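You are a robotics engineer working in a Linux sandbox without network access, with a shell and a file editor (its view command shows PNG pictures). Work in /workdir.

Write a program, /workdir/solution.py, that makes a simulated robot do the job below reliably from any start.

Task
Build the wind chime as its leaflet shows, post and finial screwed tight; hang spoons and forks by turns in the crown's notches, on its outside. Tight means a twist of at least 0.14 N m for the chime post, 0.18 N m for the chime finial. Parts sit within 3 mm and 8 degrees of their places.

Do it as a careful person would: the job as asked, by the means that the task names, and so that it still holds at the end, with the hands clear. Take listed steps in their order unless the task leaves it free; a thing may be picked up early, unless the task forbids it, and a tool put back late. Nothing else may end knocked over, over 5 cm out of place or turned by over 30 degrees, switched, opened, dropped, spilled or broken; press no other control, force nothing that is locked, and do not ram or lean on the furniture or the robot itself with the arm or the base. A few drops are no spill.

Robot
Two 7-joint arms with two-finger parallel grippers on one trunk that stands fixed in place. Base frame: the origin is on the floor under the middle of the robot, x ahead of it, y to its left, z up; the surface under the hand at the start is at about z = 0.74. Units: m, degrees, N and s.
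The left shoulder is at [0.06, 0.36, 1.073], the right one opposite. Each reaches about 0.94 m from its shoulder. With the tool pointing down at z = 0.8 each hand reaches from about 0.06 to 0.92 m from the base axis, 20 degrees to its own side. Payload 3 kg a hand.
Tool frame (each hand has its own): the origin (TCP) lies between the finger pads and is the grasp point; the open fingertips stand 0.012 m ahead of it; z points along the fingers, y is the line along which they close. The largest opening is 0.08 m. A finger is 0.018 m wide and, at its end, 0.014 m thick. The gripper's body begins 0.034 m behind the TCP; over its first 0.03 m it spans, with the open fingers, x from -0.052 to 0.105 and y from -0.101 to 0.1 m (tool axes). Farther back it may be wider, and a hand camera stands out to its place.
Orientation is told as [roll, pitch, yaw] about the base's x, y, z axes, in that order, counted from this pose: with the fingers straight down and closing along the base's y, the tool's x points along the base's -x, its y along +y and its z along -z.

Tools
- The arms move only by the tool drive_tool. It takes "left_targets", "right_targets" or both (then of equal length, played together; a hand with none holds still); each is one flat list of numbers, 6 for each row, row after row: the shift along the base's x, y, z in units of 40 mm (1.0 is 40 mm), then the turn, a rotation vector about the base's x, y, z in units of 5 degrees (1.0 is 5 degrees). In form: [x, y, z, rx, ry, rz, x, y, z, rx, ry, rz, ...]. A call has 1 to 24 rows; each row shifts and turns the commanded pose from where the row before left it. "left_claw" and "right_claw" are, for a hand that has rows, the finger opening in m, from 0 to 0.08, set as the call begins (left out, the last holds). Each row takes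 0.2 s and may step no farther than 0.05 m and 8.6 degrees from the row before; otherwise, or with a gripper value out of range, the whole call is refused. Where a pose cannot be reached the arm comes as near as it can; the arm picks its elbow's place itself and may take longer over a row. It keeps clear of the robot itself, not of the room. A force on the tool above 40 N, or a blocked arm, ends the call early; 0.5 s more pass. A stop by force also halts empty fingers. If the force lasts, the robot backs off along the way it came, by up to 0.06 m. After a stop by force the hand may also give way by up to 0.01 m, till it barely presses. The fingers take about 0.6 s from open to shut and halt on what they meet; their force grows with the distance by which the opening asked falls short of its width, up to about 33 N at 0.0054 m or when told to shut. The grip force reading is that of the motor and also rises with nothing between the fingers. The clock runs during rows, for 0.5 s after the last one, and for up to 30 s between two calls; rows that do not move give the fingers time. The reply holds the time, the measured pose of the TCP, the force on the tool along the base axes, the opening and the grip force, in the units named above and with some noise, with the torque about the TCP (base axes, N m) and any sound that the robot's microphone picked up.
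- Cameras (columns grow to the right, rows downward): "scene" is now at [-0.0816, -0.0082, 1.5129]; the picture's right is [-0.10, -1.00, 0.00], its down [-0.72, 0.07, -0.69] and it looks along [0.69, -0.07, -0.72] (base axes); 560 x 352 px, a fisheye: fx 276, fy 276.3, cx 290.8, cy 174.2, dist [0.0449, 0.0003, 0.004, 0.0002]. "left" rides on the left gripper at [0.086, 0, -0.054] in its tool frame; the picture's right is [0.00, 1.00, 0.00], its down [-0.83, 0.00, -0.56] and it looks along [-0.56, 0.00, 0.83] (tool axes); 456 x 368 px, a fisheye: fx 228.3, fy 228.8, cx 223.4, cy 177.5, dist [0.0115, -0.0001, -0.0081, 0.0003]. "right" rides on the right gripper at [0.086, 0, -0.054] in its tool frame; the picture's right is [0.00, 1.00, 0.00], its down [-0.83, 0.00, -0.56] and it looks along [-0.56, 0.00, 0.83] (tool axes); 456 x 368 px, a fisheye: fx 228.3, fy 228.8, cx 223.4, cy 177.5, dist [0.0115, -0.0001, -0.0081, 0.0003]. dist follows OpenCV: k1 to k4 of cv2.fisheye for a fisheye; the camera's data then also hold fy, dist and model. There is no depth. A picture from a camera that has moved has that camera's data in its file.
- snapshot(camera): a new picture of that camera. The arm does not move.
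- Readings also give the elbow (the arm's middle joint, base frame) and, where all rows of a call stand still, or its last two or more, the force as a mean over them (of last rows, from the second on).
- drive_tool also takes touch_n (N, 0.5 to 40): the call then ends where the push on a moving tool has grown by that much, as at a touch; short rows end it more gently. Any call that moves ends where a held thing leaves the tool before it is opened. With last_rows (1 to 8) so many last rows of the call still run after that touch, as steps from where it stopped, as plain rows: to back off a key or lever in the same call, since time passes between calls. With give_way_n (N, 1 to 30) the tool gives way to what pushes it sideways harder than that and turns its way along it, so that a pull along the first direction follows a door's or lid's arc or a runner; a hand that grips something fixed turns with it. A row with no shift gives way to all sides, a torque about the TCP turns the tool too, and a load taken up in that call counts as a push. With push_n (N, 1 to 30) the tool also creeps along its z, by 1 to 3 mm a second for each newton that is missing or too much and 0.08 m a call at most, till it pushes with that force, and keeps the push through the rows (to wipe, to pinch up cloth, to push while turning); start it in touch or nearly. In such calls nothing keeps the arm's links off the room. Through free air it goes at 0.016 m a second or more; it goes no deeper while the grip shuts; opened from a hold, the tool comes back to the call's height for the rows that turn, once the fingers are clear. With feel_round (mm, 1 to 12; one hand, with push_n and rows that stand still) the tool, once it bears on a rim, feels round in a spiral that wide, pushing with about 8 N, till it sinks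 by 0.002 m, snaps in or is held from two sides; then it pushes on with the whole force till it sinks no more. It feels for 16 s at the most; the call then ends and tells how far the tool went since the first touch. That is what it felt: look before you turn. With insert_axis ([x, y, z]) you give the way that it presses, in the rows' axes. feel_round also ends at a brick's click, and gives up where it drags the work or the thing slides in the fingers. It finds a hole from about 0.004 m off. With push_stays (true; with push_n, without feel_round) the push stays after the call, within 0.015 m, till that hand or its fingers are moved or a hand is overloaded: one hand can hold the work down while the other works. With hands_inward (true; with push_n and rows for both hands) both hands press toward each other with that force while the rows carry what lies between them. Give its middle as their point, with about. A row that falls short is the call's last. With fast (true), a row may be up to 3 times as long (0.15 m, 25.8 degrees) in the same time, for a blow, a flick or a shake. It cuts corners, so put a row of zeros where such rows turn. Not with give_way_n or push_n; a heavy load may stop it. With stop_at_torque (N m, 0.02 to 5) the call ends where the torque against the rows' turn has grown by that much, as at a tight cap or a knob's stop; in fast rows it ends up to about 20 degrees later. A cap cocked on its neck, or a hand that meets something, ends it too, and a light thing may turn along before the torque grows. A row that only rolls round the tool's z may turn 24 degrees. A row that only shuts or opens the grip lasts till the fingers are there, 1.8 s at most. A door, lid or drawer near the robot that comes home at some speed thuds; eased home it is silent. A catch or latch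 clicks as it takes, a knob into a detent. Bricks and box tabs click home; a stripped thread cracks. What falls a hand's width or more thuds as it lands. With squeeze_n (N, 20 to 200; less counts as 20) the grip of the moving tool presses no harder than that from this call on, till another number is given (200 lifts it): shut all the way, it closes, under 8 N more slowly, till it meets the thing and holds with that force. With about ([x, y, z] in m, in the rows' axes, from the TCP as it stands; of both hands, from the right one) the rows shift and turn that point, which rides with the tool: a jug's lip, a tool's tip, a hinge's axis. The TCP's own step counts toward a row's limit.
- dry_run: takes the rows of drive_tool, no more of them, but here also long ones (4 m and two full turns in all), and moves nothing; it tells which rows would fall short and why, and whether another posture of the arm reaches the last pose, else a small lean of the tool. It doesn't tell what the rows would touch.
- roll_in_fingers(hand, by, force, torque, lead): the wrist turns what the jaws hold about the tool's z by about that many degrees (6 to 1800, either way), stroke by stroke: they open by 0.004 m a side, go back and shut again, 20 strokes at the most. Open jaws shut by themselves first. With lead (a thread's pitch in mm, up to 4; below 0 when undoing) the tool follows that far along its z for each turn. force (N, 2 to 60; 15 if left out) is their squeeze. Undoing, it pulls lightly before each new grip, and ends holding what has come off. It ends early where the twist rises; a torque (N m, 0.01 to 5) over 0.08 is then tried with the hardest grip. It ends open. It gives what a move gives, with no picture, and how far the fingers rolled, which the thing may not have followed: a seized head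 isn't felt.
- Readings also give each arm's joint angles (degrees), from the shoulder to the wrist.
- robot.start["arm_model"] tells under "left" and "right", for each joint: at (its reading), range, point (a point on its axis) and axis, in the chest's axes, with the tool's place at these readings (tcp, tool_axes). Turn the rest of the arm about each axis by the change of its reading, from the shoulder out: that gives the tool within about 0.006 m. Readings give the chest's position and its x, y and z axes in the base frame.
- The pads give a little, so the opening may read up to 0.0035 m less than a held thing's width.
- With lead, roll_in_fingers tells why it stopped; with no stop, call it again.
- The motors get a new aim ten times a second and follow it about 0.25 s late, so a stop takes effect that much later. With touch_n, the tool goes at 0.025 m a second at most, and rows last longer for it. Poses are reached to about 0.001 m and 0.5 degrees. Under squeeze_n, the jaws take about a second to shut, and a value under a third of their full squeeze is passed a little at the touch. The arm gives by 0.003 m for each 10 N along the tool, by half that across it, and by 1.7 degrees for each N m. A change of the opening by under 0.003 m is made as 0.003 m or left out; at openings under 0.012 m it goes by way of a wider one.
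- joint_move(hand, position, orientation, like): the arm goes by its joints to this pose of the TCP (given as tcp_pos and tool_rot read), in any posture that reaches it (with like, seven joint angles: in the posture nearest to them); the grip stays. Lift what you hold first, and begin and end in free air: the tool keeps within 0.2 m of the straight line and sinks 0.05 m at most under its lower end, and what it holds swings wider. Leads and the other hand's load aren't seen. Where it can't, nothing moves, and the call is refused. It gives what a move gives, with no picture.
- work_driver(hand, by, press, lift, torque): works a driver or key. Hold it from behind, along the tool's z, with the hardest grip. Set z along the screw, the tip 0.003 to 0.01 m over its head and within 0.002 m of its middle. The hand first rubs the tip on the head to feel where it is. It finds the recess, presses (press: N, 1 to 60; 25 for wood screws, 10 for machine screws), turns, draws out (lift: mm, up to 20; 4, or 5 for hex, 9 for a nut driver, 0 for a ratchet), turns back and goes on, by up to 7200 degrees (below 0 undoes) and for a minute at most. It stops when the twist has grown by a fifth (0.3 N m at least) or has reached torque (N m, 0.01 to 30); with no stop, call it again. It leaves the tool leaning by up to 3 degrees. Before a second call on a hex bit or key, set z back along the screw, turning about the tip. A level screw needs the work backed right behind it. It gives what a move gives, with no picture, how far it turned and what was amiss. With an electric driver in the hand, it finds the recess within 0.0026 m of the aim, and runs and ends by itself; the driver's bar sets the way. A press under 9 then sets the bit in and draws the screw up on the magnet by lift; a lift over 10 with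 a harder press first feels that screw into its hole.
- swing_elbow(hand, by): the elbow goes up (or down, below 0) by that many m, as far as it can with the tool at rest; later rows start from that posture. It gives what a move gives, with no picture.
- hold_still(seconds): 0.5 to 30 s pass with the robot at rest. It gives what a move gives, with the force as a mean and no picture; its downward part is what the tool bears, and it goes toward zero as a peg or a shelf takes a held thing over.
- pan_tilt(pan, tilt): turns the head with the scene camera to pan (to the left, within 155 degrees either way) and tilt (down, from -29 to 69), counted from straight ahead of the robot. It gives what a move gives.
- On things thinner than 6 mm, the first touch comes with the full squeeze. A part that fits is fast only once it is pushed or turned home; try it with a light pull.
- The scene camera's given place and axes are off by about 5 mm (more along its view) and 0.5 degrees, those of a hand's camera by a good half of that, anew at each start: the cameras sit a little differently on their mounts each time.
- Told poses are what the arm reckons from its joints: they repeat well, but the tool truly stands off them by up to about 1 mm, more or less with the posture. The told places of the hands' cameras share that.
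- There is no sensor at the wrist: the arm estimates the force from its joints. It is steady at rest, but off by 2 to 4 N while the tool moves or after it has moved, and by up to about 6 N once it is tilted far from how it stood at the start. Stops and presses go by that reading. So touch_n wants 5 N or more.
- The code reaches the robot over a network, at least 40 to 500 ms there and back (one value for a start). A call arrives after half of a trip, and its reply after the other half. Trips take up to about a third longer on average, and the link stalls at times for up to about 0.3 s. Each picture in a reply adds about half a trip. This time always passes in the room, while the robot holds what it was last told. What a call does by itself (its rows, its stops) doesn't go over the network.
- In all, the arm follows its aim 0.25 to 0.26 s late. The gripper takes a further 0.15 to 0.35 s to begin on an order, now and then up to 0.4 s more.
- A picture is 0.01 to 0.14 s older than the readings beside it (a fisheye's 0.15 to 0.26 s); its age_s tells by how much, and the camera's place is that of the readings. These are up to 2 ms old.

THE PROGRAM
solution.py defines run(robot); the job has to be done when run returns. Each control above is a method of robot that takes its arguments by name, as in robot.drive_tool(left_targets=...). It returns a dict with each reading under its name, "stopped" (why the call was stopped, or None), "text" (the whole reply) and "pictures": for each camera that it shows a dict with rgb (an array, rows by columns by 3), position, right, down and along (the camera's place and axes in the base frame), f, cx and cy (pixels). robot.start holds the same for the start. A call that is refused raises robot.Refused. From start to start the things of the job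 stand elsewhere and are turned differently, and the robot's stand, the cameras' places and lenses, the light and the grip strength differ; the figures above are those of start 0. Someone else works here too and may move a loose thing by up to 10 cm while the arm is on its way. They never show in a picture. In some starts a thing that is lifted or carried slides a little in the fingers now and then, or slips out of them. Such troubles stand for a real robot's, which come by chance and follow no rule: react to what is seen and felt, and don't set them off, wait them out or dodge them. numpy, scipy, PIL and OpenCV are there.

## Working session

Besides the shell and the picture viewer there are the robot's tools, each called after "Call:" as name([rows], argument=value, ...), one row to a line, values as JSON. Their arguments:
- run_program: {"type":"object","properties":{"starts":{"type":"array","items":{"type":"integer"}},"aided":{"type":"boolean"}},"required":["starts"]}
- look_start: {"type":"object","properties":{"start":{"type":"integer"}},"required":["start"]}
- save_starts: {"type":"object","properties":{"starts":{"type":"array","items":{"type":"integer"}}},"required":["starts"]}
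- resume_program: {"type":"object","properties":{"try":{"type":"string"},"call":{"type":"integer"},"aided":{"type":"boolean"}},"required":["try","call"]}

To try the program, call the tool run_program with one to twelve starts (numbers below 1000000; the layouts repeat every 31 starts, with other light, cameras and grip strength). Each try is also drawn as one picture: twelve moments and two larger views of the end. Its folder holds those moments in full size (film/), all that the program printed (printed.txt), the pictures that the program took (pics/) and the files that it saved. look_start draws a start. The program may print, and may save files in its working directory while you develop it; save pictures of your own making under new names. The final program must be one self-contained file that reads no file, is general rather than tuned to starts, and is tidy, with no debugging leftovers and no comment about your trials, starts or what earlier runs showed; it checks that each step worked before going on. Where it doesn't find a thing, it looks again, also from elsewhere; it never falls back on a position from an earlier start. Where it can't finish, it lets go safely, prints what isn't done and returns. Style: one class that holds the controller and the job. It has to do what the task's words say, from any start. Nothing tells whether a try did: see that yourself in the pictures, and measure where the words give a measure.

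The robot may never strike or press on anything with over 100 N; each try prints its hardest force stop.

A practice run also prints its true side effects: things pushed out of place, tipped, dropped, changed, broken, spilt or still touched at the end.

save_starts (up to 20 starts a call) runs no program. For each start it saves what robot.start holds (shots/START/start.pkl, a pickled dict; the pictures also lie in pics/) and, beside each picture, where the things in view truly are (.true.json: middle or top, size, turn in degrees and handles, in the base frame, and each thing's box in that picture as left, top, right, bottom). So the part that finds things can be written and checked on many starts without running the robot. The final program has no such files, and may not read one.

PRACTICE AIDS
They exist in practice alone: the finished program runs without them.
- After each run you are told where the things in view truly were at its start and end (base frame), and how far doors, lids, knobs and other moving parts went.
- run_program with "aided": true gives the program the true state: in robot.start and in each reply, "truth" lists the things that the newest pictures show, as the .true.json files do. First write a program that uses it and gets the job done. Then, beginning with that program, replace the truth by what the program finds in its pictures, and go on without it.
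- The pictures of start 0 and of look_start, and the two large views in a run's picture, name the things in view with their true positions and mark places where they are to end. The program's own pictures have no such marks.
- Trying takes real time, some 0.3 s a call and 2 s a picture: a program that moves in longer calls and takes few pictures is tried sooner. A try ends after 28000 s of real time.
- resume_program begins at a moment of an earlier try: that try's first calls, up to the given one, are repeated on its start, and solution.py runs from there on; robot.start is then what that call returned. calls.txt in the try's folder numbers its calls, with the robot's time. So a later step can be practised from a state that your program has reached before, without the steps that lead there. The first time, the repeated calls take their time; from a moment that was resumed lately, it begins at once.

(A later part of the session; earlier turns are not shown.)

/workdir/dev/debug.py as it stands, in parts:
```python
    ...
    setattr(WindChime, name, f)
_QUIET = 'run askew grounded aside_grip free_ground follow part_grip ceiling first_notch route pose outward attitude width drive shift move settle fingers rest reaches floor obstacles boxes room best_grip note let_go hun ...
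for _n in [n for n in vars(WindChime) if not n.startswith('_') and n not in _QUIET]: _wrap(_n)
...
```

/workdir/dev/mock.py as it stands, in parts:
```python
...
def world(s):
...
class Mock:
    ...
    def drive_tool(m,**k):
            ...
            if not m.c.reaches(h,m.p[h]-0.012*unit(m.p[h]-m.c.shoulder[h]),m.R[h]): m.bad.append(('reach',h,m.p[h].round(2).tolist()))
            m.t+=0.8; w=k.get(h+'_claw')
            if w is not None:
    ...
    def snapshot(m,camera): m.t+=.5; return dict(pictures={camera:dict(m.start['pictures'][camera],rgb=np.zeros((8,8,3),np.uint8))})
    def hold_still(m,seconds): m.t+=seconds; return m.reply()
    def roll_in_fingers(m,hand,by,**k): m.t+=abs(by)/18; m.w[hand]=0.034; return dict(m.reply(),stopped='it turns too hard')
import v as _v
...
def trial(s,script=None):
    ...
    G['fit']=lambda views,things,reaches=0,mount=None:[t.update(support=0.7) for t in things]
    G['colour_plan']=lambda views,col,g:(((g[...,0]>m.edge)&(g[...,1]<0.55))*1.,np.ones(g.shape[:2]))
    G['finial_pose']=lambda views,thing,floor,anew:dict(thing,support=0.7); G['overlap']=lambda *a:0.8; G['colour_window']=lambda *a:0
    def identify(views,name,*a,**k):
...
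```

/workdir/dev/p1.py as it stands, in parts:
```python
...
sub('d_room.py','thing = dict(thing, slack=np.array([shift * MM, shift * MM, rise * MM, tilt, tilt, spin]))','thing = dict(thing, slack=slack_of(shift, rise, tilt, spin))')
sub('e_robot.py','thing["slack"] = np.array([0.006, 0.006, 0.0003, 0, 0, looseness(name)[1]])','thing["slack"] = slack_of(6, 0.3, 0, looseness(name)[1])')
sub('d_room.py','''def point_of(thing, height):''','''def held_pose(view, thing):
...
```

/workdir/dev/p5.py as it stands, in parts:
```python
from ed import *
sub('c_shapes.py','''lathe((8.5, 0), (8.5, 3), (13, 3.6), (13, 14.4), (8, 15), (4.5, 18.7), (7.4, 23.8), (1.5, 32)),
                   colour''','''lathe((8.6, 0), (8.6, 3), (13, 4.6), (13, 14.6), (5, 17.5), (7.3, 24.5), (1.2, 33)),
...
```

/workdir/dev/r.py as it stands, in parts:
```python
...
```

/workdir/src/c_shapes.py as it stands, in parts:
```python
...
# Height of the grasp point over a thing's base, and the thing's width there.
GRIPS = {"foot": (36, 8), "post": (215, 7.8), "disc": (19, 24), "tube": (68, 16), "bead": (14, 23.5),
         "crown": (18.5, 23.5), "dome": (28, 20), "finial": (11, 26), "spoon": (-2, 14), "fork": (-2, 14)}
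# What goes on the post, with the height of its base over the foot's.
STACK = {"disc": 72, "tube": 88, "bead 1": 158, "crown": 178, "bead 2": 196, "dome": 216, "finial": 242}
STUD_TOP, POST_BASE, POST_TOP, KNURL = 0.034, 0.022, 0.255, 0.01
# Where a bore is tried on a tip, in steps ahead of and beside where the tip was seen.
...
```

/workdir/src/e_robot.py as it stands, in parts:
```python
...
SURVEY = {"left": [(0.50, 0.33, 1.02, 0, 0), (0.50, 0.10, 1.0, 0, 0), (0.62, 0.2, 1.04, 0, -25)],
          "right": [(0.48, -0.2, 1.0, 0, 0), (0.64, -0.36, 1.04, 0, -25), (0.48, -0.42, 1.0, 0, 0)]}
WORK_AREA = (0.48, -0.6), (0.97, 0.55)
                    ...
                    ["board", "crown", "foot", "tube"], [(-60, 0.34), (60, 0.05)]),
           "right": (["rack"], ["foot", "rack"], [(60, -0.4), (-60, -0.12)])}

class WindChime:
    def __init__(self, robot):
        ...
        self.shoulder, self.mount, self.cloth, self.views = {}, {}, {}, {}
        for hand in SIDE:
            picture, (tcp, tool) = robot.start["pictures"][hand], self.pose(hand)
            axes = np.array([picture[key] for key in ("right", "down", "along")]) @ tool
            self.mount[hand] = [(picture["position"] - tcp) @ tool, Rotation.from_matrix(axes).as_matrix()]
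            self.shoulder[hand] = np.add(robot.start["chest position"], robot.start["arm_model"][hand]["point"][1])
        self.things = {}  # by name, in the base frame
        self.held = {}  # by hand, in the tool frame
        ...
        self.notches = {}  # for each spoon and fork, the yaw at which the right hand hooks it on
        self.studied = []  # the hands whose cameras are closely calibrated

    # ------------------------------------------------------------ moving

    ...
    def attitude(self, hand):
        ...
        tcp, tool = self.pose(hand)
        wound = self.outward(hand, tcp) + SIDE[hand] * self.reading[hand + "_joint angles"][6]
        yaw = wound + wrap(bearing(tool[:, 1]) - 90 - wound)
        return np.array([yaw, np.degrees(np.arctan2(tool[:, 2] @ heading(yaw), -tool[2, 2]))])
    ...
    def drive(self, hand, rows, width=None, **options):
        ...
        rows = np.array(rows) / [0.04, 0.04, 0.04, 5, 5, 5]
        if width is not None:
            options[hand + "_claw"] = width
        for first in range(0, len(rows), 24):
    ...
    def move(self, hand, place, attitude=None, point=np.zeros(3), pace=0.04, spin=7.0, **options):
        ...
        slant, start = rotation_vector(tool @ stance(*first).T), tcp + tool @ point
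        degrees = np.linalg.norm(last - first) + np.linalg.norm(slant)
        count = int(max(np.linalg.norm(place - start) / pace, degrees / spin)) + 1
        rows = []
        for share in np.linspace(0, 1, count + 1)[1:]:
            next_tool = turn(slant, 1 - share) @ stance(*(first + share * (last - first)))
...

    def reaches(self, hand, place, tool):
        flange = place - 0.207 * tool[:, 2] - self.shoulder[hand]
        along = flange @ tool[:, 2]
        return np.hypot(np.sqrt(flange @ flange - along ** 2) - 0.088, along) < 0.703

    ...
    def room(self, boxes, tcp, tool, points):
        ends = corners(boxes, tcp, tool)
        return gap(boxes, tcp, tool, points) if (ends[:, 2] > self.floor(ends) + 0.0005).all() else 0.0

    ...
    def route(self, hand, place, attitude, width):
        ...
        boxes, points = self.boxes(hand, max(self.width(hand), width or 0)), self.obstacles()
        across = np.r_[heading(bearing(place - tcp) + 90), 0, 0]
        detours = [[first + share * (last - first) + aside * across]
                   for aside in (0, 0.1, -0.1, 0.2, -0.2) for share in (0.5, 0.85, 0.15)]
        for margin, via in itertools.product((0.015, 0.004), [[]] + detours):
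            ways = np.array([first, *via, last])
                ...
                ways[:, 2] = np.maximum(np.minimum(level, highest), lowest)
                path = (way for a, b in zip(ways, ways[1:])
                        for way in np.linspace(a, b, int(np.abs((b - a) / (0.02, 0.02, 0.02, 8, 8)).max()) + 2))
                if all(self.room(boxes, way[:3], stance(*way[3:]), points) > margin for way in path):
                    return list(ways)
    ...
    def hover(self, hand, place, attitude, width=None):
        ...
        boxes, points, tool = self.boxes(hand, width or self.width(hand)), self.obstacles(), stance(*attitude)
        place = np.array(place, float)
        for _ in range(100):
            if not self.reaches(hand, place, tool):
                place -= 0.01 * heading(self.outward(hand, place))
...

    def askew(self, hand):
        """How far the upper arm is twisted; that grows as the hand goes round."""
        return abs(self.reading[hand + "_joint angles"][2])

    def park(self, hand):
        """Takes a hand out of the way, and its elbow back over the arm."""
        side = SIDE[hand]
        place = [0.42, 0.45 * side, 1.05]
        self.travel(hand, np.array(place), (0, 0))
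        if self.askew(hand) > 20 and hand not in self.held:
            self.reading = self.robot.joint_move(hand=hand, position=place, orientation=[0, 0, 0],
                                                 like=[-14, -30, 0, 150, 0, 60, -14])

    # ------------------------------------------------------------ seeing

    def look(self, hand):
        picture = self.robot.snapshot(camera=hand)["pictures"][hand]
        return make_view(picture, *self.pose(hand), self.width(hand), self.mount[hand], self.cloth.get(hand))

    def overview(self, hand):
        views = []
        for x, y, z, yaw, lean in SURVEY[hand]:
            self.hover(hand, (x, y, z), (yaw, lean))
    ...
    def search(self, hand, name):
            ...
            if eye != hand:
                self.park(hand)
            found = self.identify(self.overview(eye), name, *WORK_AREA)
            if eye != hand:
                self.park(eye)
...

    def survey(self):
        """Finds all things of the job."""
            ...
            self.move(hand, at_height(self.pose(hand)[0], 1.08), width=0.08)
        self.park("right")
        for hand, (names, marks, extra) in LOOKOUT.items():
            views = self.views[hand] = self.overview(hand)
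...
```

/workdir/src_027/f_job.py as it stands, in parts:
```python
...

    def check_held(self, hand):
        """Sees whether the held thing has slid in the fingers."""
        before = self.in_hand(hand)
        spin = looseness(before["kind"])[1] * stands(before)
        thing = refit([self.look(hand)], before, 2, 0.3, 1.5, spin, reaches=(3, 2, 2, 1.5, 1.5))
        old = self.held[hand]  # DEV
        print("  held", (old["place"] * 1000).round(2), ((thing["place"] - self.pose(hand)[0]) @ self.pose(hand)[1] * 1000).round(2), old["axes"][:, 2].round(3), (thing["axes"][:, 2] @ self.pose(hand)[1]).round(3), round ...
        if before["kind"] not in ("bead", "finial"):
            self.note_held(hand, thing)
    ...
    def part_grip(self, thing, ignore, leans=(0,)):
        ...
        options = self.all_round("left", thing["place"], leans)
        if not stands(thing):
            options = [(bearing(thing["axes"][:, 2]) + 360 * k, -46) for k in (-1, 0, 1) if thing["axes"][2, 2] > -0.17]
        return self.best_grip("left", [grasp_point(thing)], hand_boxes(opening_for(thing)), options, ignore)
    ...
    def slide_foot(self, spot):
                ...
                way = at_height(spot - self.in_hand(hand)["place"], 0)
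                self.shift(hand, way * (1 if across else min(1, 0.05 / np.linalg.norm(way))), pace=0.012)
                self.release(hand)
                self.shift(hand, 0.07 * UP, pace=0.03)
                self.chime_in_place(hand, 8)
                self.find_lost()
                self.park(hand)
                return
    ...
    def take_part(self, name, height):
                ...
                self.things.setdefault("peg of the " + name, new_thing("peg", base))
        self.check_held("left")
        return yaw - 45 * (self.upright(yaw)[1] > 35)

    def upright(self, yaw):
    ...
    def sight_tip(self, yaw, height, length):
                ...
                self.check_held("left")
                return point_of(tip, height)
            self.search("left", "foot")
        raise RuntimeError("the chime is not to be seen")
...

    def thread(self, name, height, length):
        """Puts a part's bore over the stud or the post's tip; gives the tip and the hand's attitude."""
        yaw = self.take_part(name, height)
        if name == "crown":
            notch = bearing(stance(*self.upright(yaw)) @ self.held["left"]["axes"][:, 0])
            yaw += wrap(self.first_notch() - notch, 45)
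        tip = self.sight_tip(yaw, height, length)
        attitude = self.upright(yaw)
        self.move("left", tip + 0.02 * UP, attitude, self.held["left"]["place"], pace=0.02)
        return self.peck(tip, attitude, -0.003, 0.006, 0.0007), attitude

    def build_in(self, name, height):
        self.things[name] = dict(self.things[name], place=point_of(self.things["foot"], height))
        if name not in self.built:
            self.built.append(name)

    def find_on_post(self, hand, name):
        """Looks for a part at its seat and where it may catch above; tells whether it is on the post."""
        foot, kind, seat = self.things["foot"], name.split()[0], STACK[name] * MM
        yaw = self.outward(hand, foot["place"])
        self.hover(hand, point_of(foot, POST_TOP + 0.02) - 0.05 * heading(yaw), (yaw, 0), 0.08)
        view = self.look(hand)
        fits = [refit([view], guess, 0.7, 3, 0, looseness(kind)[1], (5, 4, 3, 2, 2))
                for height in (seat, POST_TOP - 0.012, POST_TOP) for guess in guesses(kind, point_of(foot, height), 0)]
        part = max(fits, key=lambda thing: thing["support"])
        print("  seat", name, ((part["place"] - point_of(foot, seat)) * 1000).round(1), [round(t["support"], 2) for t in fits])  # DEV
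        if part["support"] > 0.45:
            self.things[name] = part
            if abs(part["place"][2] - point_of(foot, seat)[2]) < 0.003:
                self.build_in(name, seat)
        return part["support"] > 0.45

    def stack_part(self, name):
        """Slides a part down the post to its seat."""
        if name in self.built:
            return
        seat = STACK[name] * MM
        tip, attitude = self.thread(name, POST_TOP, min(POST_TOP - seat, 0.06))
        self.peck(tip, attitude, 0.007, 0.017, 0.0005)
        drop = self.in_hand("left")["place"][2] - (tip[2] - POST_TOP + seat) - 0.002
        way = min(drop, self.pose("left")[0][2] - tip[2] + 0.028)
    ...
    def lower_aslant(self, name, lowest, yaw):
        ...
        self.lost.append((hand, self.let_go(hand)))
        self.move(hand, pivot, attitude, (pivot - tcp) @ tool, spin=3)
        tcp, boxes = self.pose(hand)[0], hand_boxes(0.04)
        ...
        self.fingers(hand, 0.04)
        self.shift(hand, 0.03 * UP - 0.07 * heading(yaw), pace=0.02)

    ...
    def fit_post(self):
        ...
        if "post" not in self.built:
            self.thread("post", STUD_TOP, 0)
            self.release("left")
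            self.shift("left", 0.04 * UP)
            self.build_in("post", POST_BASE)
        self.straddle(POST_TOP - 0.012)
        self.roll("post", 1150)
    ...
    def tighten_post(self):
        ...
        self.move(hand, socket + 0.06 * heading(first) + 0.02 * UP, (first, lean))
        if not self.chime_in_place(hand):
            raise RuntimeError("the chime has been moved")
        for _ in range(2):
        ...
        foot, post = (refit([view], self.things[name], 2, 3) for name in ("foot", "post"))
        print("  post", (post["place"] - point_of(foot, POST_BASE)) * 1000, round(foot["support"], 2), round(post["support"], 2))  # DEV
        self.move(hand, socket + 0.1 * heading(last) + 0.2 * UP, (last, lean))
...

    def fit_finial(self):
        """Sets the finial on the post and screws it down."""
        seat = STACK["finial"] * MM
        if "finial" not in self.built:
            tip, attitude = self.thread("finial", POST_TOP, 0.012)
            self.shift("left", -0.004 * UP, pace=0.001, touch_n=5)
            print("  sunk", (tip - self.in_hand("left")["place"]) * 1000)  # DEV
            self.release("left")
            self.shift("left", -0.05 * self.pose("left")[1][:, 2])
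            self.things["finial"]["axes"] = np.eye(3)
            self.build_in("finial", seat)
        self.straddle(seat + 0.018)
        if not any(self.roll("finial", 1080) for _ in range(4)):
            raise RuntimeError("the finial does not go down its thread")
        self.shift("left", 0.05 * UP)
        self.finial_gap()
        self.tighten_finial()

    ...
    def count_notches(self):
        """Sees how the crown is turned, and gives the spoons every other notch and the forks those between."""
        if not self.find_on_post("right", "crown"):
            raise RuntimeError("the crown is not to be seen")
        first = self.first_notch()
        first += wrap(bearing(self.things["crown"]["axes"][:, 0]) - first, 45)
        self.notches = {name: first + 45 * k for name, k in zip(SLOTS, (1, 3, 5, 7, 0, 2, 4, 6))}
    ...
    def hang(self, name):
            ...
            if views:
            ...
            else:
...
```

```bash
cd /workdir/dev && cat > t32.py <<'EOF'
from mock import *
o=[]
for s in range(31):
    W,e=world(s); edge=W['post']['place'][1]-0.90; r=W['rack']
    ys=[(r['place']+r['axes']@p)[1] for p in SLOTS.values()]
    o.append('%d:%.2f/%.3f/%d'%(s,edge,min(ys)-edge,bearing(r['axes'][:,0])))
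print(*o)
from r import views,mk
for s in (1,2,3,4,6,7,8,9,10,11,12,13):
    L=views('027_start%d'%s); V=[mk(r) for r in L if r['hand']=='right' and 'survey' in r['stage']][:3]
    g=ground_grid((0.58,-0.9),(0.95,-0.3),0.005)+TABLE*UP; c,seen=colour_plan(V,'cloth',g)
    share=c.sum(0)/(seen.sum(0)+1); i=np.flatnonzero(share>0.4)
    print(s,round(world(s)[0]['post']['place'][1]-0.9,3),g[0,i[0],1].round(3),share[max(i[0]-8,0):i[0]+5].round(1),'max before',share[:max(i[0]-4,1)].max().round(2))
EOF
python t32.py
```

```text
0:-0.69/0.207/5 1:-0.64/0.188/6 2:-0.58/0.211/2 3:-0.75/0.189/-28 4:-0.57/0.172/0 5:-0.55/0.173/-5 6:-0.69/0.226/25 7:-0.64/0.218/7 8:-0.58/0.158/-19 9:-0.64/0.193/-22 10:-0.73/0.190/-26 11:-0.69/0.215/4 12:-0.54/0.236/24 13:-0.54/0.226/14 14:-0.57/0.191/7 15:-0.59/0.201/-23 16:-0.64/0.184/0 17:-0.69/0.201/-24 18:-0.54/0.200/-12 19:-0.64/0.196/-7 20:-0.64/0.251/10 21:-0.56/0.224/-1 22:-0.64/0.177/17 23:-0.73/0.196/-11 24:-0.64/0.207/16 25:-0.64/0.180/-1 26:-0.69/0.178/-14 27:-0.64/0.168/-25 28:-0.62/0.175/-9 29:-0.73/0.221/-22 30:-0.64/0.182/-19
1 -0.635 -0.64 [0.  0.  0.  0.  0.  0.  0.  0.1 0.6 0.8 0.9 0.9 0.9] max before 0.03
2 -0.585 -0.6 [0.  0.  0.  0.  0.  0.  0.  0.1 0.5 1.  1.  1.  1. ] max before 0.02
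3 -0.751 -0.745 [0.1 0.1 0.1 0.1 0.1 0.  0.1 0.2 0.6 0.8 0.8 0.8 0.8] max before 0.07
4 -0.575 -0.6 [0.  0.  0.  0.  0.  0.  0.  0.2 0.8 1.  1.  1.  1. ] max before 0.04
6 -0.685 -0.705 [0.2 0.2 0.2 0.2 0.2 0.2 0.2 0.4 0.7 1.  1.  1.  1. ] max before 0.17
7 -0.635 -0.645 [0.  0.  0.  0.  0.  0.  0.1 0.3 0.8 0.9 1.  1.  0.9] max before 0.04
8 -0.585 -0.59 [0.1 0.1 0.1 0.1 0.1 0.1 0.1 0.2 0.5 0.9 1.  1.  1. ] max before 0.12
9 -0.635 -0.655 [0.  0.  0.  0.  0.  0.  0.  0.1 0.4 0.8 0.9 0.9 0.9] max before 0.02
10 -0.735 -0.745 [0.  0.  0.  0.  0.  0.  0.  0.1 0.5 0.7 0.8 0.9 0.9] max before 0.0
11 -0.685 -0.695 [0.1 0.1 0.1 0.1 0.1 0.1 0.1 0.2 0.6 0.8 0.8 0.8 0.8] max before 0.07
12 -0.535 -0.545 [0.3 0.3 0.3 0.3 0.3 0.2 0.2 0.3 0.8 1.  1.  1.  1. ] max before 0.33
13 -0.535 -0.545 [0.2 0.2 0.2 0.2 0.2 0.2 0.2 0.3 0.8 1.  1.  1.  1. ] max before 0.2
```

```bash
cd /workdir/dev && cat > p6.py <<'EOF'
from ed import *
E,F='e_robot.py','f_job.py'
sub('c_shapes.py','''"foot": (36, 8),''','''"foot": (37.5, 8),''')
sub('c_shapes.py','''"bead": (14, 23.5)''','''"bead": (13.5, 23.5)''')
sub('c_shapes.py','''"crown": (18.5, 23.5)''','''"crown": (18.5, 23)''')
sub('c_shapes.py','''"spoon": (-2, 14), "fork": (-2, 14)''','''"spoon": (-6, 14), "fork": (-6, 14)''')
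sub('c_shapes.py','''STUD_TOP, POST_BASE, POST_TOP, KNURL = 0.034, 0.022, 0.255, 0.01''','''STUD_TOP, POST_BASE, POST_TOP = 0.034, 0.022, 0.255
# How far the post's ledge lies under its tip, and the finial's knurl over its base.
LEDGE, KNURL = 0.0115, 0.01''')
sub(E,'''"right": [(0.48, -0.2, 1.0, 0, 0), (0.64, -0.36, 1.04, 0, -25), (0.48, -0.42, 1.0, 0, 0)]}''','''"right": [(0.48, -0.4, 1.0, 0, 0), (0.64, -0.36, 1.04, 0, -25), (0.48, -0.2, 1.0, 0, 0)]}''')
sub(E,'[(60, -0.4), (-60, -0.12)]','[(60, -0.37), (-60, -0.12)]')
sub(E,'''        self.studied = []  # the hands whose cameras are closely calibrated
''','''        self.studied = []  # the hands whose cameras are closely calibrated
        self.wall = -0.53  # how far to the right the room is known to be free
''')
sub(E,'''        wound = self.outward(hand, tcp) + SIDE[hand] * self.reading[hand + "_joint angles"][6]
''','''        forearm, bend, wrist = self.reading[hand + "_joint angles"][4:]
        wound = self.outward(hand, tcp) + SIDE[hand] * (wrist + forearm * np.cos(np.radians(bend)))
''')
sub(E,'''        if width is not None:
            options[hand + "_claw"] = width''','''        if width is not None and hand not in self.held:
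            options[hand + "_claw"] = width''')
sub(E,'''        degrees = np.linalg.norm(last - first) + np.linalg.norm(slant)
''','''        degrees = np.linalg.norm(last - first) + np.linalg.norm(slant)
        if hand in self.held:
            pace, spin = min(pace, 0.012), min(spin, 4)
''')
sub(E,'''    def reaches(self, hand, place, tool):''','''    def reaches(self, hand, place, tool, stretch=0.0):''')
sub(E,'''along) < 0.703''','''along) < 0.703 + stretch''')
sub(E,'''        return gap(boxes, tcp, tool, points) if (ends[:, 2] > self.floor(ends) + 0.0005).all() else 0.0''',
'''        free = (ends[:, 2] > self.floor(ends) + 0.0005).all() and ends[:, 1].min() > self.wall
        return gap(boxes, tcp, tool, points) if free else 0.0''')
sub(E,'''        across = np.r_[heading(bearing(place - tcp) + 90), 0, 0]
        detours = [[first + share * (last - first) + aside * across]
                   for aside in (0, 0.1, -0.1, 0.2, -0.2) for share in (0.5, 0.85, 0.15)]
''','''        asides = bearing(place - tcp) + 90, bearing(place - tcp) - 90, self.outward(hand, place) + 180
        detours = [[first + share * (last - first) + np.r_[far * heading(aside), 0, 0]]
                   for far in (0.01, 0.1, 0.2) for aside in asides[far < 0.1 and 2:] for share in (0.5, 0.85, 0.15)]
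''')
sub(E,'''                path = (way for a, b in zip(ways, ways[1:])
''','''                path = ((way[:3], stance(*way[3:])) for a, b in zip(ways, ways[1:])
''')
sub(E,'''                if all(self.room(boxes, way[:3], stance(*way[3:]), points) > margin for way in path):''',
'''                if all(self.reaches(hand, *pose, 0.012) and self.room(boxes, *pose, points) > margin for pose in path):''')
sub(E,'''        place = np.array(place, float)
        for _ in range(100):''','''        place = np.array(place, float)
        place[1] += max(self.wall + 0.005 - corners(boxes, place, tool)[:, 1].min(), 0)
        for _ in range(100):''')
method(E,'askew','''
    def askew(self, hand):
        """How far the upper arm or the forearm is twisted; that grows as the hand goes round."""
        angles = np.abs(self.reading[hand + "_joint angles"])
        return max(angles[2], angles[4] - 30)
''')
method(E,'park','''
    def park(self, hand):
        """Takes an empty hand out of the way, and its elbow back over the arm."""
        side = SIDE[hand]
        place = [0.42, max(0.45 * side, self.wall + 0.115), 1.05]
        if hand in self.held or np.linalg.norm(self.pose(hand)[0] - place) < 0.02:
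            return
        ways = [[0.5, 0.3 * side, 1.15]] * (self.askew(hand) > 50) + [[0.5, 0.34 * side, 1.07], place]
        self.travel(hand, np.array(ways[0]), (0, 0))
        for way in ways[:-2] + ways[-1:]:
            wound = side * self.outward(hand, way)
            self.reading = self.robot.joint_move(hand=hand, position=way, orientation=[0, 0, 0],
                                                 like=[-wound, -30, 0, 150, 0, 60, -wound])
''')
sub(E,'''        views = []
        for x, y, z, yaw, lean in SURVEY[hand]:''','''        self.park(hand)
        views = []
        for x, y, z, yaw, lean in SURVEY[hand]:''')
sub(E,'''    def survey(self):''','''    def find_wall(self, views):
        """Takes the wall to stand where the cloth ends on the right."""
        grid = ground_grid((0.58, -0.9), (0.95, -0.3), 0.005) + TABLE * UP
        cloth, seen = colour_plan(views, "cloth", grid)
        self.wall = min(self.wall, grid[0, np.cumsum(0.5 - cloth.sum(0) / (seen.sum(0) + 1)).argmax() + 1, 1])
        print("wall", self.wall)  # DEV

    def survey(self):''')
sub(E,'''            self.park(hand)
        self.vacated''','''            if hand == "right":
                self.find_wall(views)
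            self.park(hand)
        self.vacated''')
sub(E,'''        self.park("right")
        for hand, (names''','''        self.park("right")
        for hand, (names''')
# ---- job
method(F,'check_held','''
    def check_held(self, hand):
        """Sees how the held thing has slid or pivoted in the fingers."""
        thing, (tcp, tool) = held_pose(self.look(hand), self.in_hand(hand)), self.pose(hand)
        print("  held", ((thing["place"] - self.in_hand(hand)["place"]) * 1000).round(1), rotation_vector(thing["axes"] @ self.in_hand(hand)["axes"].T).round(1), round(thing["support"], 2))  # DEV
        if thing["support"] > 0.35:
            self.held[hand] = dict(thing, place=(thing["place"] - tcp) @ tool, axes=tool.T @ thing["axes"])
''')
sub(F,'''        if not stands(thing):
            options = [(bearing(thing["axes"][:, 2]) + 360 * k, -46)''','''        if thing["kind"] == "crown":
            options = [(yaw + wrap(bearing(thing["axes"][:, 0]) + 22.5 - yaw, 45), lean) for yaw, lean in options]
        if not stands(thing):
            options = [(bearing(thing["axes"][:, 2]) + 360 * k, -46)''')
sub(F,'''                self.shift(hand, way * (1 if across else min(1, 0.05 / np.linalg.norm(way))), pace=0.012)
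''','''                self.shift(hand, 0.002 * UP)
                self.shift(hand, way * (1 if across else min(1, 0.05 / np.linalg.norm(way))), pace=0.008)
''')
sub(F,'''        self.check_held("left")
        return yaw - 45 * (self.upright(yaw)[1] > 35)
''','''        yaw -= 45 * (self.upright(yaw)[1] > 35)
        self.carry_near("left", self.upright(yaw))
        self.check_held("left")
        return yaw

    def carry_near(self, hand, attitude):
        """Carries the held thing toward the chime as low as it can, so that it would not fall far."""
        tcp, foot = self.pose(hand)[0], self.things["foot"]["place"]
        self.hover(hand, tcp + max(apart(tcp, foot) - 0.19, 0) * heading(bearing(foot - tcp)), attitude)
''')
sub(F,'''                return point_of(tip, height)
''','''                return point_of(self.things["foot"], height)
''')
method(F,'peck','''
    def peck(self, tip, attitude, level, step):
        """Lowers the held part's bore past an edge at a level under the tip, trying places round about."""
        base, axes = self.held["left"]["place"], turn(UP, attitude[0])
        for x, y in PECKS:
            aim = tip + axes @ (x * step, y * step, 0.0045 - level)
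            self.settle("left", aim, attitude if (x, y, level) == (0, 0, 0) else None, base, pace=0.006)
            self.shift("left", -0.0105 * UP, pace=0.001, touch_n=5)
            reached = self.in_hand("left")["place"]
            print("  peck", level, x, y, ((reached - tip) @ axes * 1000).round(1), self.reading["left_wrist_force"], bool(self.reading["stopped"]))  # DEV
            if tip[2] - reached[2] > level + 0.0023:
                return at_height(reached, tip[2])
            self.shift("left", (aim[2] - reached[2]) * UP)
        self.shift("left", 0.03 * UP)
        raise RuntimeError(f"the {self.held['left']['name']} does not go on")
''')
method(F,'thread','''
    def thread(self, name, height, length):
        """Puts a part's bore over the stud or the post's tip; gives the tip and the hand's attitude."""
        yaw = self.take_part(name, height)
        tip = self.sight_tip(yaw, height, length)
        attitude = self.upright(yaw)
        self.move("left", tip + 0.02 * UP, attitude, self.held["left"]["place"])
        return self.peck(tip, attitude, 0, 0.0007), attitude

    def set_on_thread(self, name, height, length):
        """Stands the post or the finial on the first turn of its thread."""
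        tip = self.thread(name, height, length)[0]
        self.shift("left", (tip[2] - 0.012 - self.in_hand("left")["place"][2]) * UP, pace=0.001, touch_n=5)
        print("  sunk", (tip - self.in_hand("left")["place"]) * 1000)  # DEV
        if tip[2] - self.in_hand("left")["place"][2] > 0.0108:
            self.shift("left", 0.03 * UP)
            raise RuntimeError(f"the {name} misses its thread")
        self.release("left")
        self.shift("left", -0.05 * self.pose("left")[1][:, 2])
        self.build_in(name, SEATS[name] * MM)
''')
sub('c_shapes.py','''STUD_TOP, POST_BASE, POST_TOP = 0.034, 0.022, 0.255''','''SEATS = {"post": 22, **STACK}
STUD_TOP, POST_TOP = 0.034, 0.255''')
method(F,'build_in','''
    def build_in(self, name):
        """Counts a part as sitting on its seat."""
        yaw = bearing(self.things[name]["axes"][:, 0])
        self.things[name] = new_thing(name.split()[0], point_of(self.things["foot"], SEATS[name] * MM), yaw)
        if name not in self.built:
            self.built.append(name)
''')
sub(F,'self.build_in(name, SEATS[name] * MM)','self.build_in(name)')
method(F,'find_on_post','''
    def find_on_post(self, hand, name):
        """Looks for a part at its seat and where it may catch above; tells whether it is on the chime."""
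        foot, kind = self.things["foot"], name.split()[0]
        yaw = self.outward(hand, foot["place"])
        self.hover(hand, point_of(foot, POST_TOP + 0.03) - 0.05 * heading(yaw), (yaw, 0), 0.08)
        view = self.look(hand)
        if not self.chime_in_place(view, 6):
            self.search(hand, "foot")
            raise RuntimeError("the chime has been moved")
        foot, seat = self.things["foot"], SEATS[name] * MM
        fits = [refit([view], guess, 1, 3, 0.5 * (kind == "post"), looseness(kind)[1], (5, 4, 3, 2, 2))
                for height in (seat, POST_TOP - LEDGE, POST_TOP)[:1 if kind == "post" else 3]
                for guess in guesses(kind, point_of(foot, height), 0)]
        part = max(fits, key=lambda thing: thing["support"])
        print("  seat", name, ((part["place"] - point_of(foot, seat)) * 1000).round(1), [round(t["support"], 2) for t in fits])  # DEV
        if name in self.built:
            self.built.remove(name)
        if part["support"] > 0.42:
            self.things[name] = part
            if part["place"][2] < point_of(foot, seat)[2] + (0.012 if kind in ("post", "finial") else 0.006):
                self.build_in(name)
        return part["support"] > 0.42
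''')
method(F,'chime_in_place','''
    def chime_in_place(self, view, slack):
        """Tells whether the foot is within some millimetres of where it was, and follows it if it has shifted."""
        before = self.things["foot"]
        foot = dict(before, behind=[self.things[name] for name in self.built if name in STACK])
        foot = refit([view], foot, slack, 0.1, reaches=(slack + 3, slack + 1, 4, 3, 2, 2))
        print("  chime", ((foot["place"] - before["place"]) * 1000).round(1), round(foot["support"], 2))  # DEV
        if foot["support"] > 0.35 and apart(foot["place"], before["place"]) > 0.0025:
            self.note("foot", dict(before, place=at_height(foot["place"], before["place"][2])))
        return foot["support"] > 0.35
''')
sub(F,'''                self.chime_in_place(hand, 8)
                self.find_lost()
''','''                self.things["foot"] = new_thing("foot", at_height(self.things["foot"]["place"], TABLE))
                if not self.chime_in_place(self.look(hand), 8):
                    self.search(hand, "foot")
''')
sub(F,'''        self.peck(tip, attitude, 0.007, 0.017, 0.0005)''','''        self.peck(tip, attitude, LEDGE, 0.0005)''')
sub(F,'''        self.move(hand, pivot, attitude, (pivot - tcp) @ tool, spin=3)''','''        self.move(hand, pivot, attitude, (pivot - tcp) @ tool, spin=3, squeeze_n=20)''')
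sub(F,'''        self.shift(hand, 0.03 * UP - 0.07 * heading(yaw), pace=0.02)''','''        self.shift(hand, 0.03 * UP - 0.07 * heading(yaw), pace=0.02, squeeze_n=200)''')
method(F,'roll','''
    def roll(self, name, degrees, **options):
        """Screws down what is between the fingers; gives the reason if that stopped early."""
        self.reading = self.robot.roll_in_fingers(hand="left", by=degrees, force=15, lead=1.25, **options)
        if "nothing" in (self.reading["stopped"] or ""):
            self.lost.append(("left", name))
            raise RuntimeError(f"the {name} is not between the fingers")
        return self.reading["stopped"] or ""
''')
sub(F,'''            self.thread("post", STUD_TOP, 0)
            self.release("left")
            self.shift("left", 0.04 * UP)
            self.build_in("post", POST_BASE)
''','''            self.set_on_thread("post", STUD_TOP, 0)
''')
sub(F,'''        if not self.chime_in_place(hand):
            raise RuntimeError("the chime has been moved")''','''        if not self.chime_in_place(self.look(hand), 2):
            self.lost.append((hand, "post"))
            raise RuntimeError("the chime is not where it was")''')
sub(F,'''point_of(foot, POST_BASE))''','''point_of(foot, SEATS["post"] * MM))''')
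method(F,'fit_finial','''
    def fit_finial(self):
        """Sets the finial on the post and screws it tight."""
        seat = SEATS["finial"] * MM
        if "finial" not in self.built:
            self.set_on_thread("finial", POST_TOP, 0.012)
        self.straddle(seat + 0.018)
        stopped = any(self.roll("finial", 1080) for _ in range(4))
        self.shift("left", 0.05 * UP)
        if not stopped or self.finial_gap() > 0.003:
            raise RuntimeError("the finial does not go down its thread")
        self.straddle(seat + 0.012)
        if not any("rose" in self.roll("finial", 180, torque=0.2) for _ in range(3)):
            raise RuntimeError("the finial does not get tight")
        self.shift("left", 0.05 * UP)
        self.park("left")
''')
method(F,'tighten_finial','')
sub(F,'''        if not self.find_on_post("right", "crown"):
            raise RuntimeError("the crown is not to be seen")
        first = self.first_notch()
''','''        if not self.find_on_post("right", "crown") or "crown" not in self.built:
            raise RuntimeError("the crown is not to be seen")
        first = self.outward("right", self.things["foot"]["place"]) - 112.5
''')
method(F,'first_notch','')
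sub(F,'''            if views:
                self.move(hand, place, attitude, pace=0.015)
''','''            if views:
                self.move(hand, place, attitude)
''')
sub(F,'''            crown = refit(views, self.things["crown"], 2, 1, 0.3, 4, (6, 5, 4, 3, 2, 1.5))
''','''            crown = dict(self.things["crown"], behind=[self.things["bead 2"], self.things["dome"]])
            crown = refit(views, crown, 2, 1, 0.3, 4, (6, 5, 4, 3, 2, 1.5))
''')
sub(F,'''            if crown["support"] < 0.4:
                self.lost += [(hand, "crown"), (hand, "foot")]
''','''            if crown["support"] < 0.32:
                self.lost.append((hand, "crown"))
''')
sub(F,'''            if not (name in STACK and (near or name in self.built) and''','''            if not (name in SEATS and (near or name in self.built) and''')
sub(F,'''        for hand in SIDE:
            if hand in self.held:
                self.shift(hand, 0.03 * UP, pace=0.005, touch_n=10)
''','''        for hand in SIDE:
            if hand in self.held and self.held[hand]["kind"] == "foot":
                self.lost.append((hand, self.release(hand)))
            if hand in self.held:
                self.shift(hand, 0.03 * UP, pace=0.005, touch_n=10)
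''')
sub(F,'''pace=0.005, touch_n=10)
        if "left" in self.held''','''pace=0.005, touch_n=10, squeeze_n=200)
        if "left" in self.held''')
EOF
python p6.py && grep -n "_QUIET =" debug.py && sed -i "s/_QUIET = 'run /_QUIET = 'run find_wall chime_in_place /" debug.py && python - <<'EOF'
import re
s=open('/workdir/dev/mock.py').read()
s=s.replace("    def hold_still(","    def joint_move(m,hand,position,orientation,like): m.p[hand]=np.array(position); m.R[hand]=stance(); m.yaw[hand]=0.; m.t+=3; return m.reply()\n    def hold_still(")
s=s.replace("stopped='it turns too hard')","stopped='it turns too hard, rose')")
s=s.replace("G['colour_plan']=lambda views,col,g:(((g[...,0]>m.edge)&(g[...,1]<0.55))*1.,np.ones(g.shape[:2]))","G['colour_plan']=lambda views,col,g:(((g[...,0]>m.edge)&(g[...,1]<0.55)&(g[...,1]>m.side))*9.,9*np.ones(g.shape[:2])); m.side=m.W['post']['place'][1]-0.905; G['held_pose']=lambda v,t:dict(t,support=0.7)")
s=s.replace("            m.t+=0.8; w=","            if k.get('touch_n')==5 and len(rows)<10 and h in m.c.held and m.c.held[h]['kind'] in('post','finial') and m.p[h][2]>0.9: m.p[h]=m.p[h]+0.004*UP\n            m.t+=0.8; w=")
s=s.replace("G['overlap']=lambda *a:0.8","G['overlap']=lambda w,t:0.8-abs(t['place'][2]-0.982)*1e-3")
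open('/workdir/dev/mock.py','w').write(s)
EOF
(python mock.py -kTrouble $(seq 0 15) > ../tmp/m1.txt 2>&1 &  python mock.py -kTrouble $(seq 16 30) > ../tmp/m2.txt 2>&1; wait); cat ../tmp/m1.txt ../tmp/m2.txt | cut -c1-220
```

```text
35:_QUIET = 'run askew grounded aside_grip free_ground follow part_grip ceiling first_notch route pose outward attitude width drive shift move settle fingers rest reaches floor obstacles boxes room best_grip note let_go hung_at build_in spot_margins all_round travel hover look in_hand note_held holds upright identify overview attempt steps'.split()
0 t2 n2 cpu0  FAIL 5, in trial
    try: (script or WindChime.run)(c)
         ~~~~~~~~~~~~~~~~~~~~~~~~~^^^
  File "/workdir/tmp/all.py", line 1567, in run
    while steps and self.attempt(*steps[0][1:]):
                    ~~~~~~~~~~~~^^^^^^^^^^^^^^^
  File "/workdir/tmp/all.py", line 1554, in attempt
    step(*arguments)
    ~~~~^^^^^^^^^^^^
  File "/workdir/tmp/all.py", line 948, in survey
    self.park("right")
    ~~~~~~~~~^^^^^^^^^
  File "/workdir/tmp/all.py", line 812, in park
    ways = [[0.5, 0.3 * side, 1.15]] * (self.askew(hand) > 50) + [[0.5, 0.34 * side, 1.07], place]
           ~~~~~~~~~~~~~~~~~~~~~~~~~~^~~~~~~~~~~~~~~~~~~~~~~~~
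TypeError: can't multiply sequence by non-int of type 'numpy.bool'


1 t3 n2 cpu0  FAIL 5, in trial
    try: (script or WindChime.run)(c)
         ~~~~~~~~~~~~~~~~~~~~~~~~~^^^
  File "/workdir/tmp/all.py", line 1567, in run
    while steps and self.attempt(*steps[0][1:]):
                    ~~~~~~~~~~~~^^^^^^^^^^^^^^^
  File "/workdir/tmp/all.py", line 1554, in attempt
    step(*arguments)
    ~~~~^^^^^^^^^^^^
  File "/workdir/tmp/all.py", line 948, in survey
    self.park("right")
    ~~~~~~~~~^^^^^^^^^
  File "/workdir/tmp/all.py", line 812, in park
    ways = [[0.5, 0.3 * side, 1.15]] * (self.askew(hand) > 50) + [[0.5, 0.34 * side, 1.07], place]
           ~~~~~~~~~~~~~~~~~~~~~~~~~~^~~~~~~~~~~~~~~~~~~~~~~~~
TypeError: can't multiply sequence by non-int of type 'numpy.bool'


2 t2 n2 cpu0  FAIL 5, in trial
    try: (script or WindChime.run)(c)
         ~~~~~~~~~~~~~~~~~~~~~~~~~^^^
  File "/workdir/tmp/all.py", line 1567, in run
    while steps and self.attempt(*steps[0][1:]):
                    ~~~~~~~~~~~~^^^^^^^^^^^^^^^
  File "/workdir/tmp/all.py", line 1554, in attempt
    step(*arguments)
    ~~~~^^^^^^^^^^^^
  File "/workdir/tmp/all.py", line 948, in survey
    self.park("right")
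    ~~~~~~~~~^^^^^^^^^
  File "/workdir/tmp/all.py", line 812, in park
    ways = [[0.5, 0.3 * side, 1.15]] * (self.askew(hand) > 50) + [[0.5, 0.34 * side, 1.07], place]
           ~~~~~~~~~~~~~~~~~~~~~~~~~~^~~~~~~~~~~~~~~~~~~~~~~~~
TypeError: can't multiply sequence by non-int of type 'numpy.bool'


3 t2 n2 cpu0  FAIL 5, in trial
    try: (script or WindChime.run)(c)
         ~~~~~~~~~~~~~~~~~~~~~~~~~^^^
  File "/workdir/tmp/all.py", line 1567, in run
    while steps and self.attempt(*steps[0][1:]):
                    ~~~~~~~~~~~~^^^^^^^^^^^^^^^
  File "/workdir/tmp/all.py", line 1554, in attempt
    step(*arguments)
    ~~~~^^^^^^^^^^^^
  File "/workdir/tmp/all.py", line 948, in survey
    self.park("right")
    ~~~~~~~~~^^^^^^^^^
  File "/workdir/tmp/all.py", line 812, in park
    ways = [[0.5, 0.3 * side, 1.15]] * (self.askew(hand) > 50) + [[0.5, 0.34 * side, 1.07], place]
           ~~~~~~~~~~~~~~~~~~~~~~~~~~^~~~~~~~~~~~~~~~~~~~~~~~~
TypeError: can't multiply sequence by non-int of type 'numpy.bool'


4 t3 n2 cpu0  FAIL 5, in trial
    try: (script or WindChime.run)(c)
         ~~~~~~~~~~~~~~~~~~~~~~~~~^^^
  File "/workdir/tmp/all.py", line 1567, in run
    while steps and self.attempt(*steps[0][1:]):
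                    ~~~~~~~~~~~~^^^^^^^^^^^^^^^
  File "/workdir/tmp/all.py", line 1554, in attempt
    step(*arguments)
    ~~~~^^^^^^^^^^^^
  File "/workdir/tmp/all.py", line 948, in survey
    self.park("right")
    ~~~~~~~~~^^^^^^^^^
  File "/workdir/tmp/all.py", line 812, in park
    ways = [[0.5, 0.3 * side, 1.15]] * (self.askew(hand) > 50) + [[0.5, 0.34 * side, 1.07], place]
           ~~~~~~~~~~~~~~~~~~~~~~~~~~^~~~~~~~~~~~~~~~~~~~~~~~~
TypeError: can't multiply sequence by non-int of type 'numpy.bool'


5 t3 n2 cpu0  FAIL 5, in trial
    try: (script or WindChime.run)(c)
         ~~~~~~~~~~~~~~~~~~~~~~~~~^^^
  File "/workdir/tmp/all.py", line 1567, in run
    while steps and self.attempt(*steps[0][1:]):
                    ~~~~~~~~~~~~^^^^^^^^^^^^^^^
  File "/workdir/tmp/all.py", line 1554, in attempt
    step(*arguments)
    ~~~~^^^^^^^^^^^^
  File "/workdir/tmp/all.py", line 948, in survey
    self.park("right")
    ~~~~~~~~~^^^^^^^^^
  File "/workdir/tmp/all.py", line 812, in park
    ways = [[0.5, 0.3 * side, 1.15]] * (self.askew(hand) > 50) + [[0.5, 0.34 * side, 1.07], place]
           ~~~~~~~~~~~~~~~~~~~~~~~~~~^~~~~~~~~~~~~~~~~~~~~~~~~
TypeError: can't multiply sequence by non-int of type 'numpy.bool'


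6 t3 n2 cpu0  FAIL 5, in trial
    try: (script or WindChime.run)(c)
         ~~~~~~~~~~~~~~~~~~~~~~~~~^^^
  File "/workdir/tmp/all.py", line 1567, in run
    while steps and self.attempt(*steps[0][1:]):
                    ~~~~~~~~~~~~^^^^^^^^^^^^^^^
  File "/workdir/tmp/all.py", line 1554, in attempt
    step(*arguments)
    ~~~~^^^^^^^^^^^^
  File "/workdir/tmp/all.py", line 948, in survey
    self.park("right")
    ~~~~~~~~~^^^^^^^^^
  File "/workdir/tmp/all.py", line 812, in park
    ways = [[0.5, 0.3 * side, 1.15]] * (self.askew(hand) > 50) + [[0.5, 0.34 * side, 1.07], place]
           ~~~~~~~~~~~~~~~~~~~~~~~~~~^~~~~~~~~~~~~~~~~~~~~~~~~
TypeError: can't multiply sequence by non-int of type 'numpy.bool'


7 t3 n2 cpu0  FAIL 5, in trial
    try: (script or WindChime.run)(c)
         ~~~~~~~~~~~~~~~~~~~~~~~~~^^^
  File "/workdir/tmp/all.py", line 1567, in run
    while steps and self.attempt(*steps[0][1:]):
                    ~~~~~~~~~~~~^^^^^^^^^^^^^^^
  File "/workdir/tmp/all.py", line 1554, in attempt
    step(*arguments)
    ~~~~^^^^^^^^^^^^
  File "/workdir/tmp/all.py", line 948, in survey
    self.park("right")
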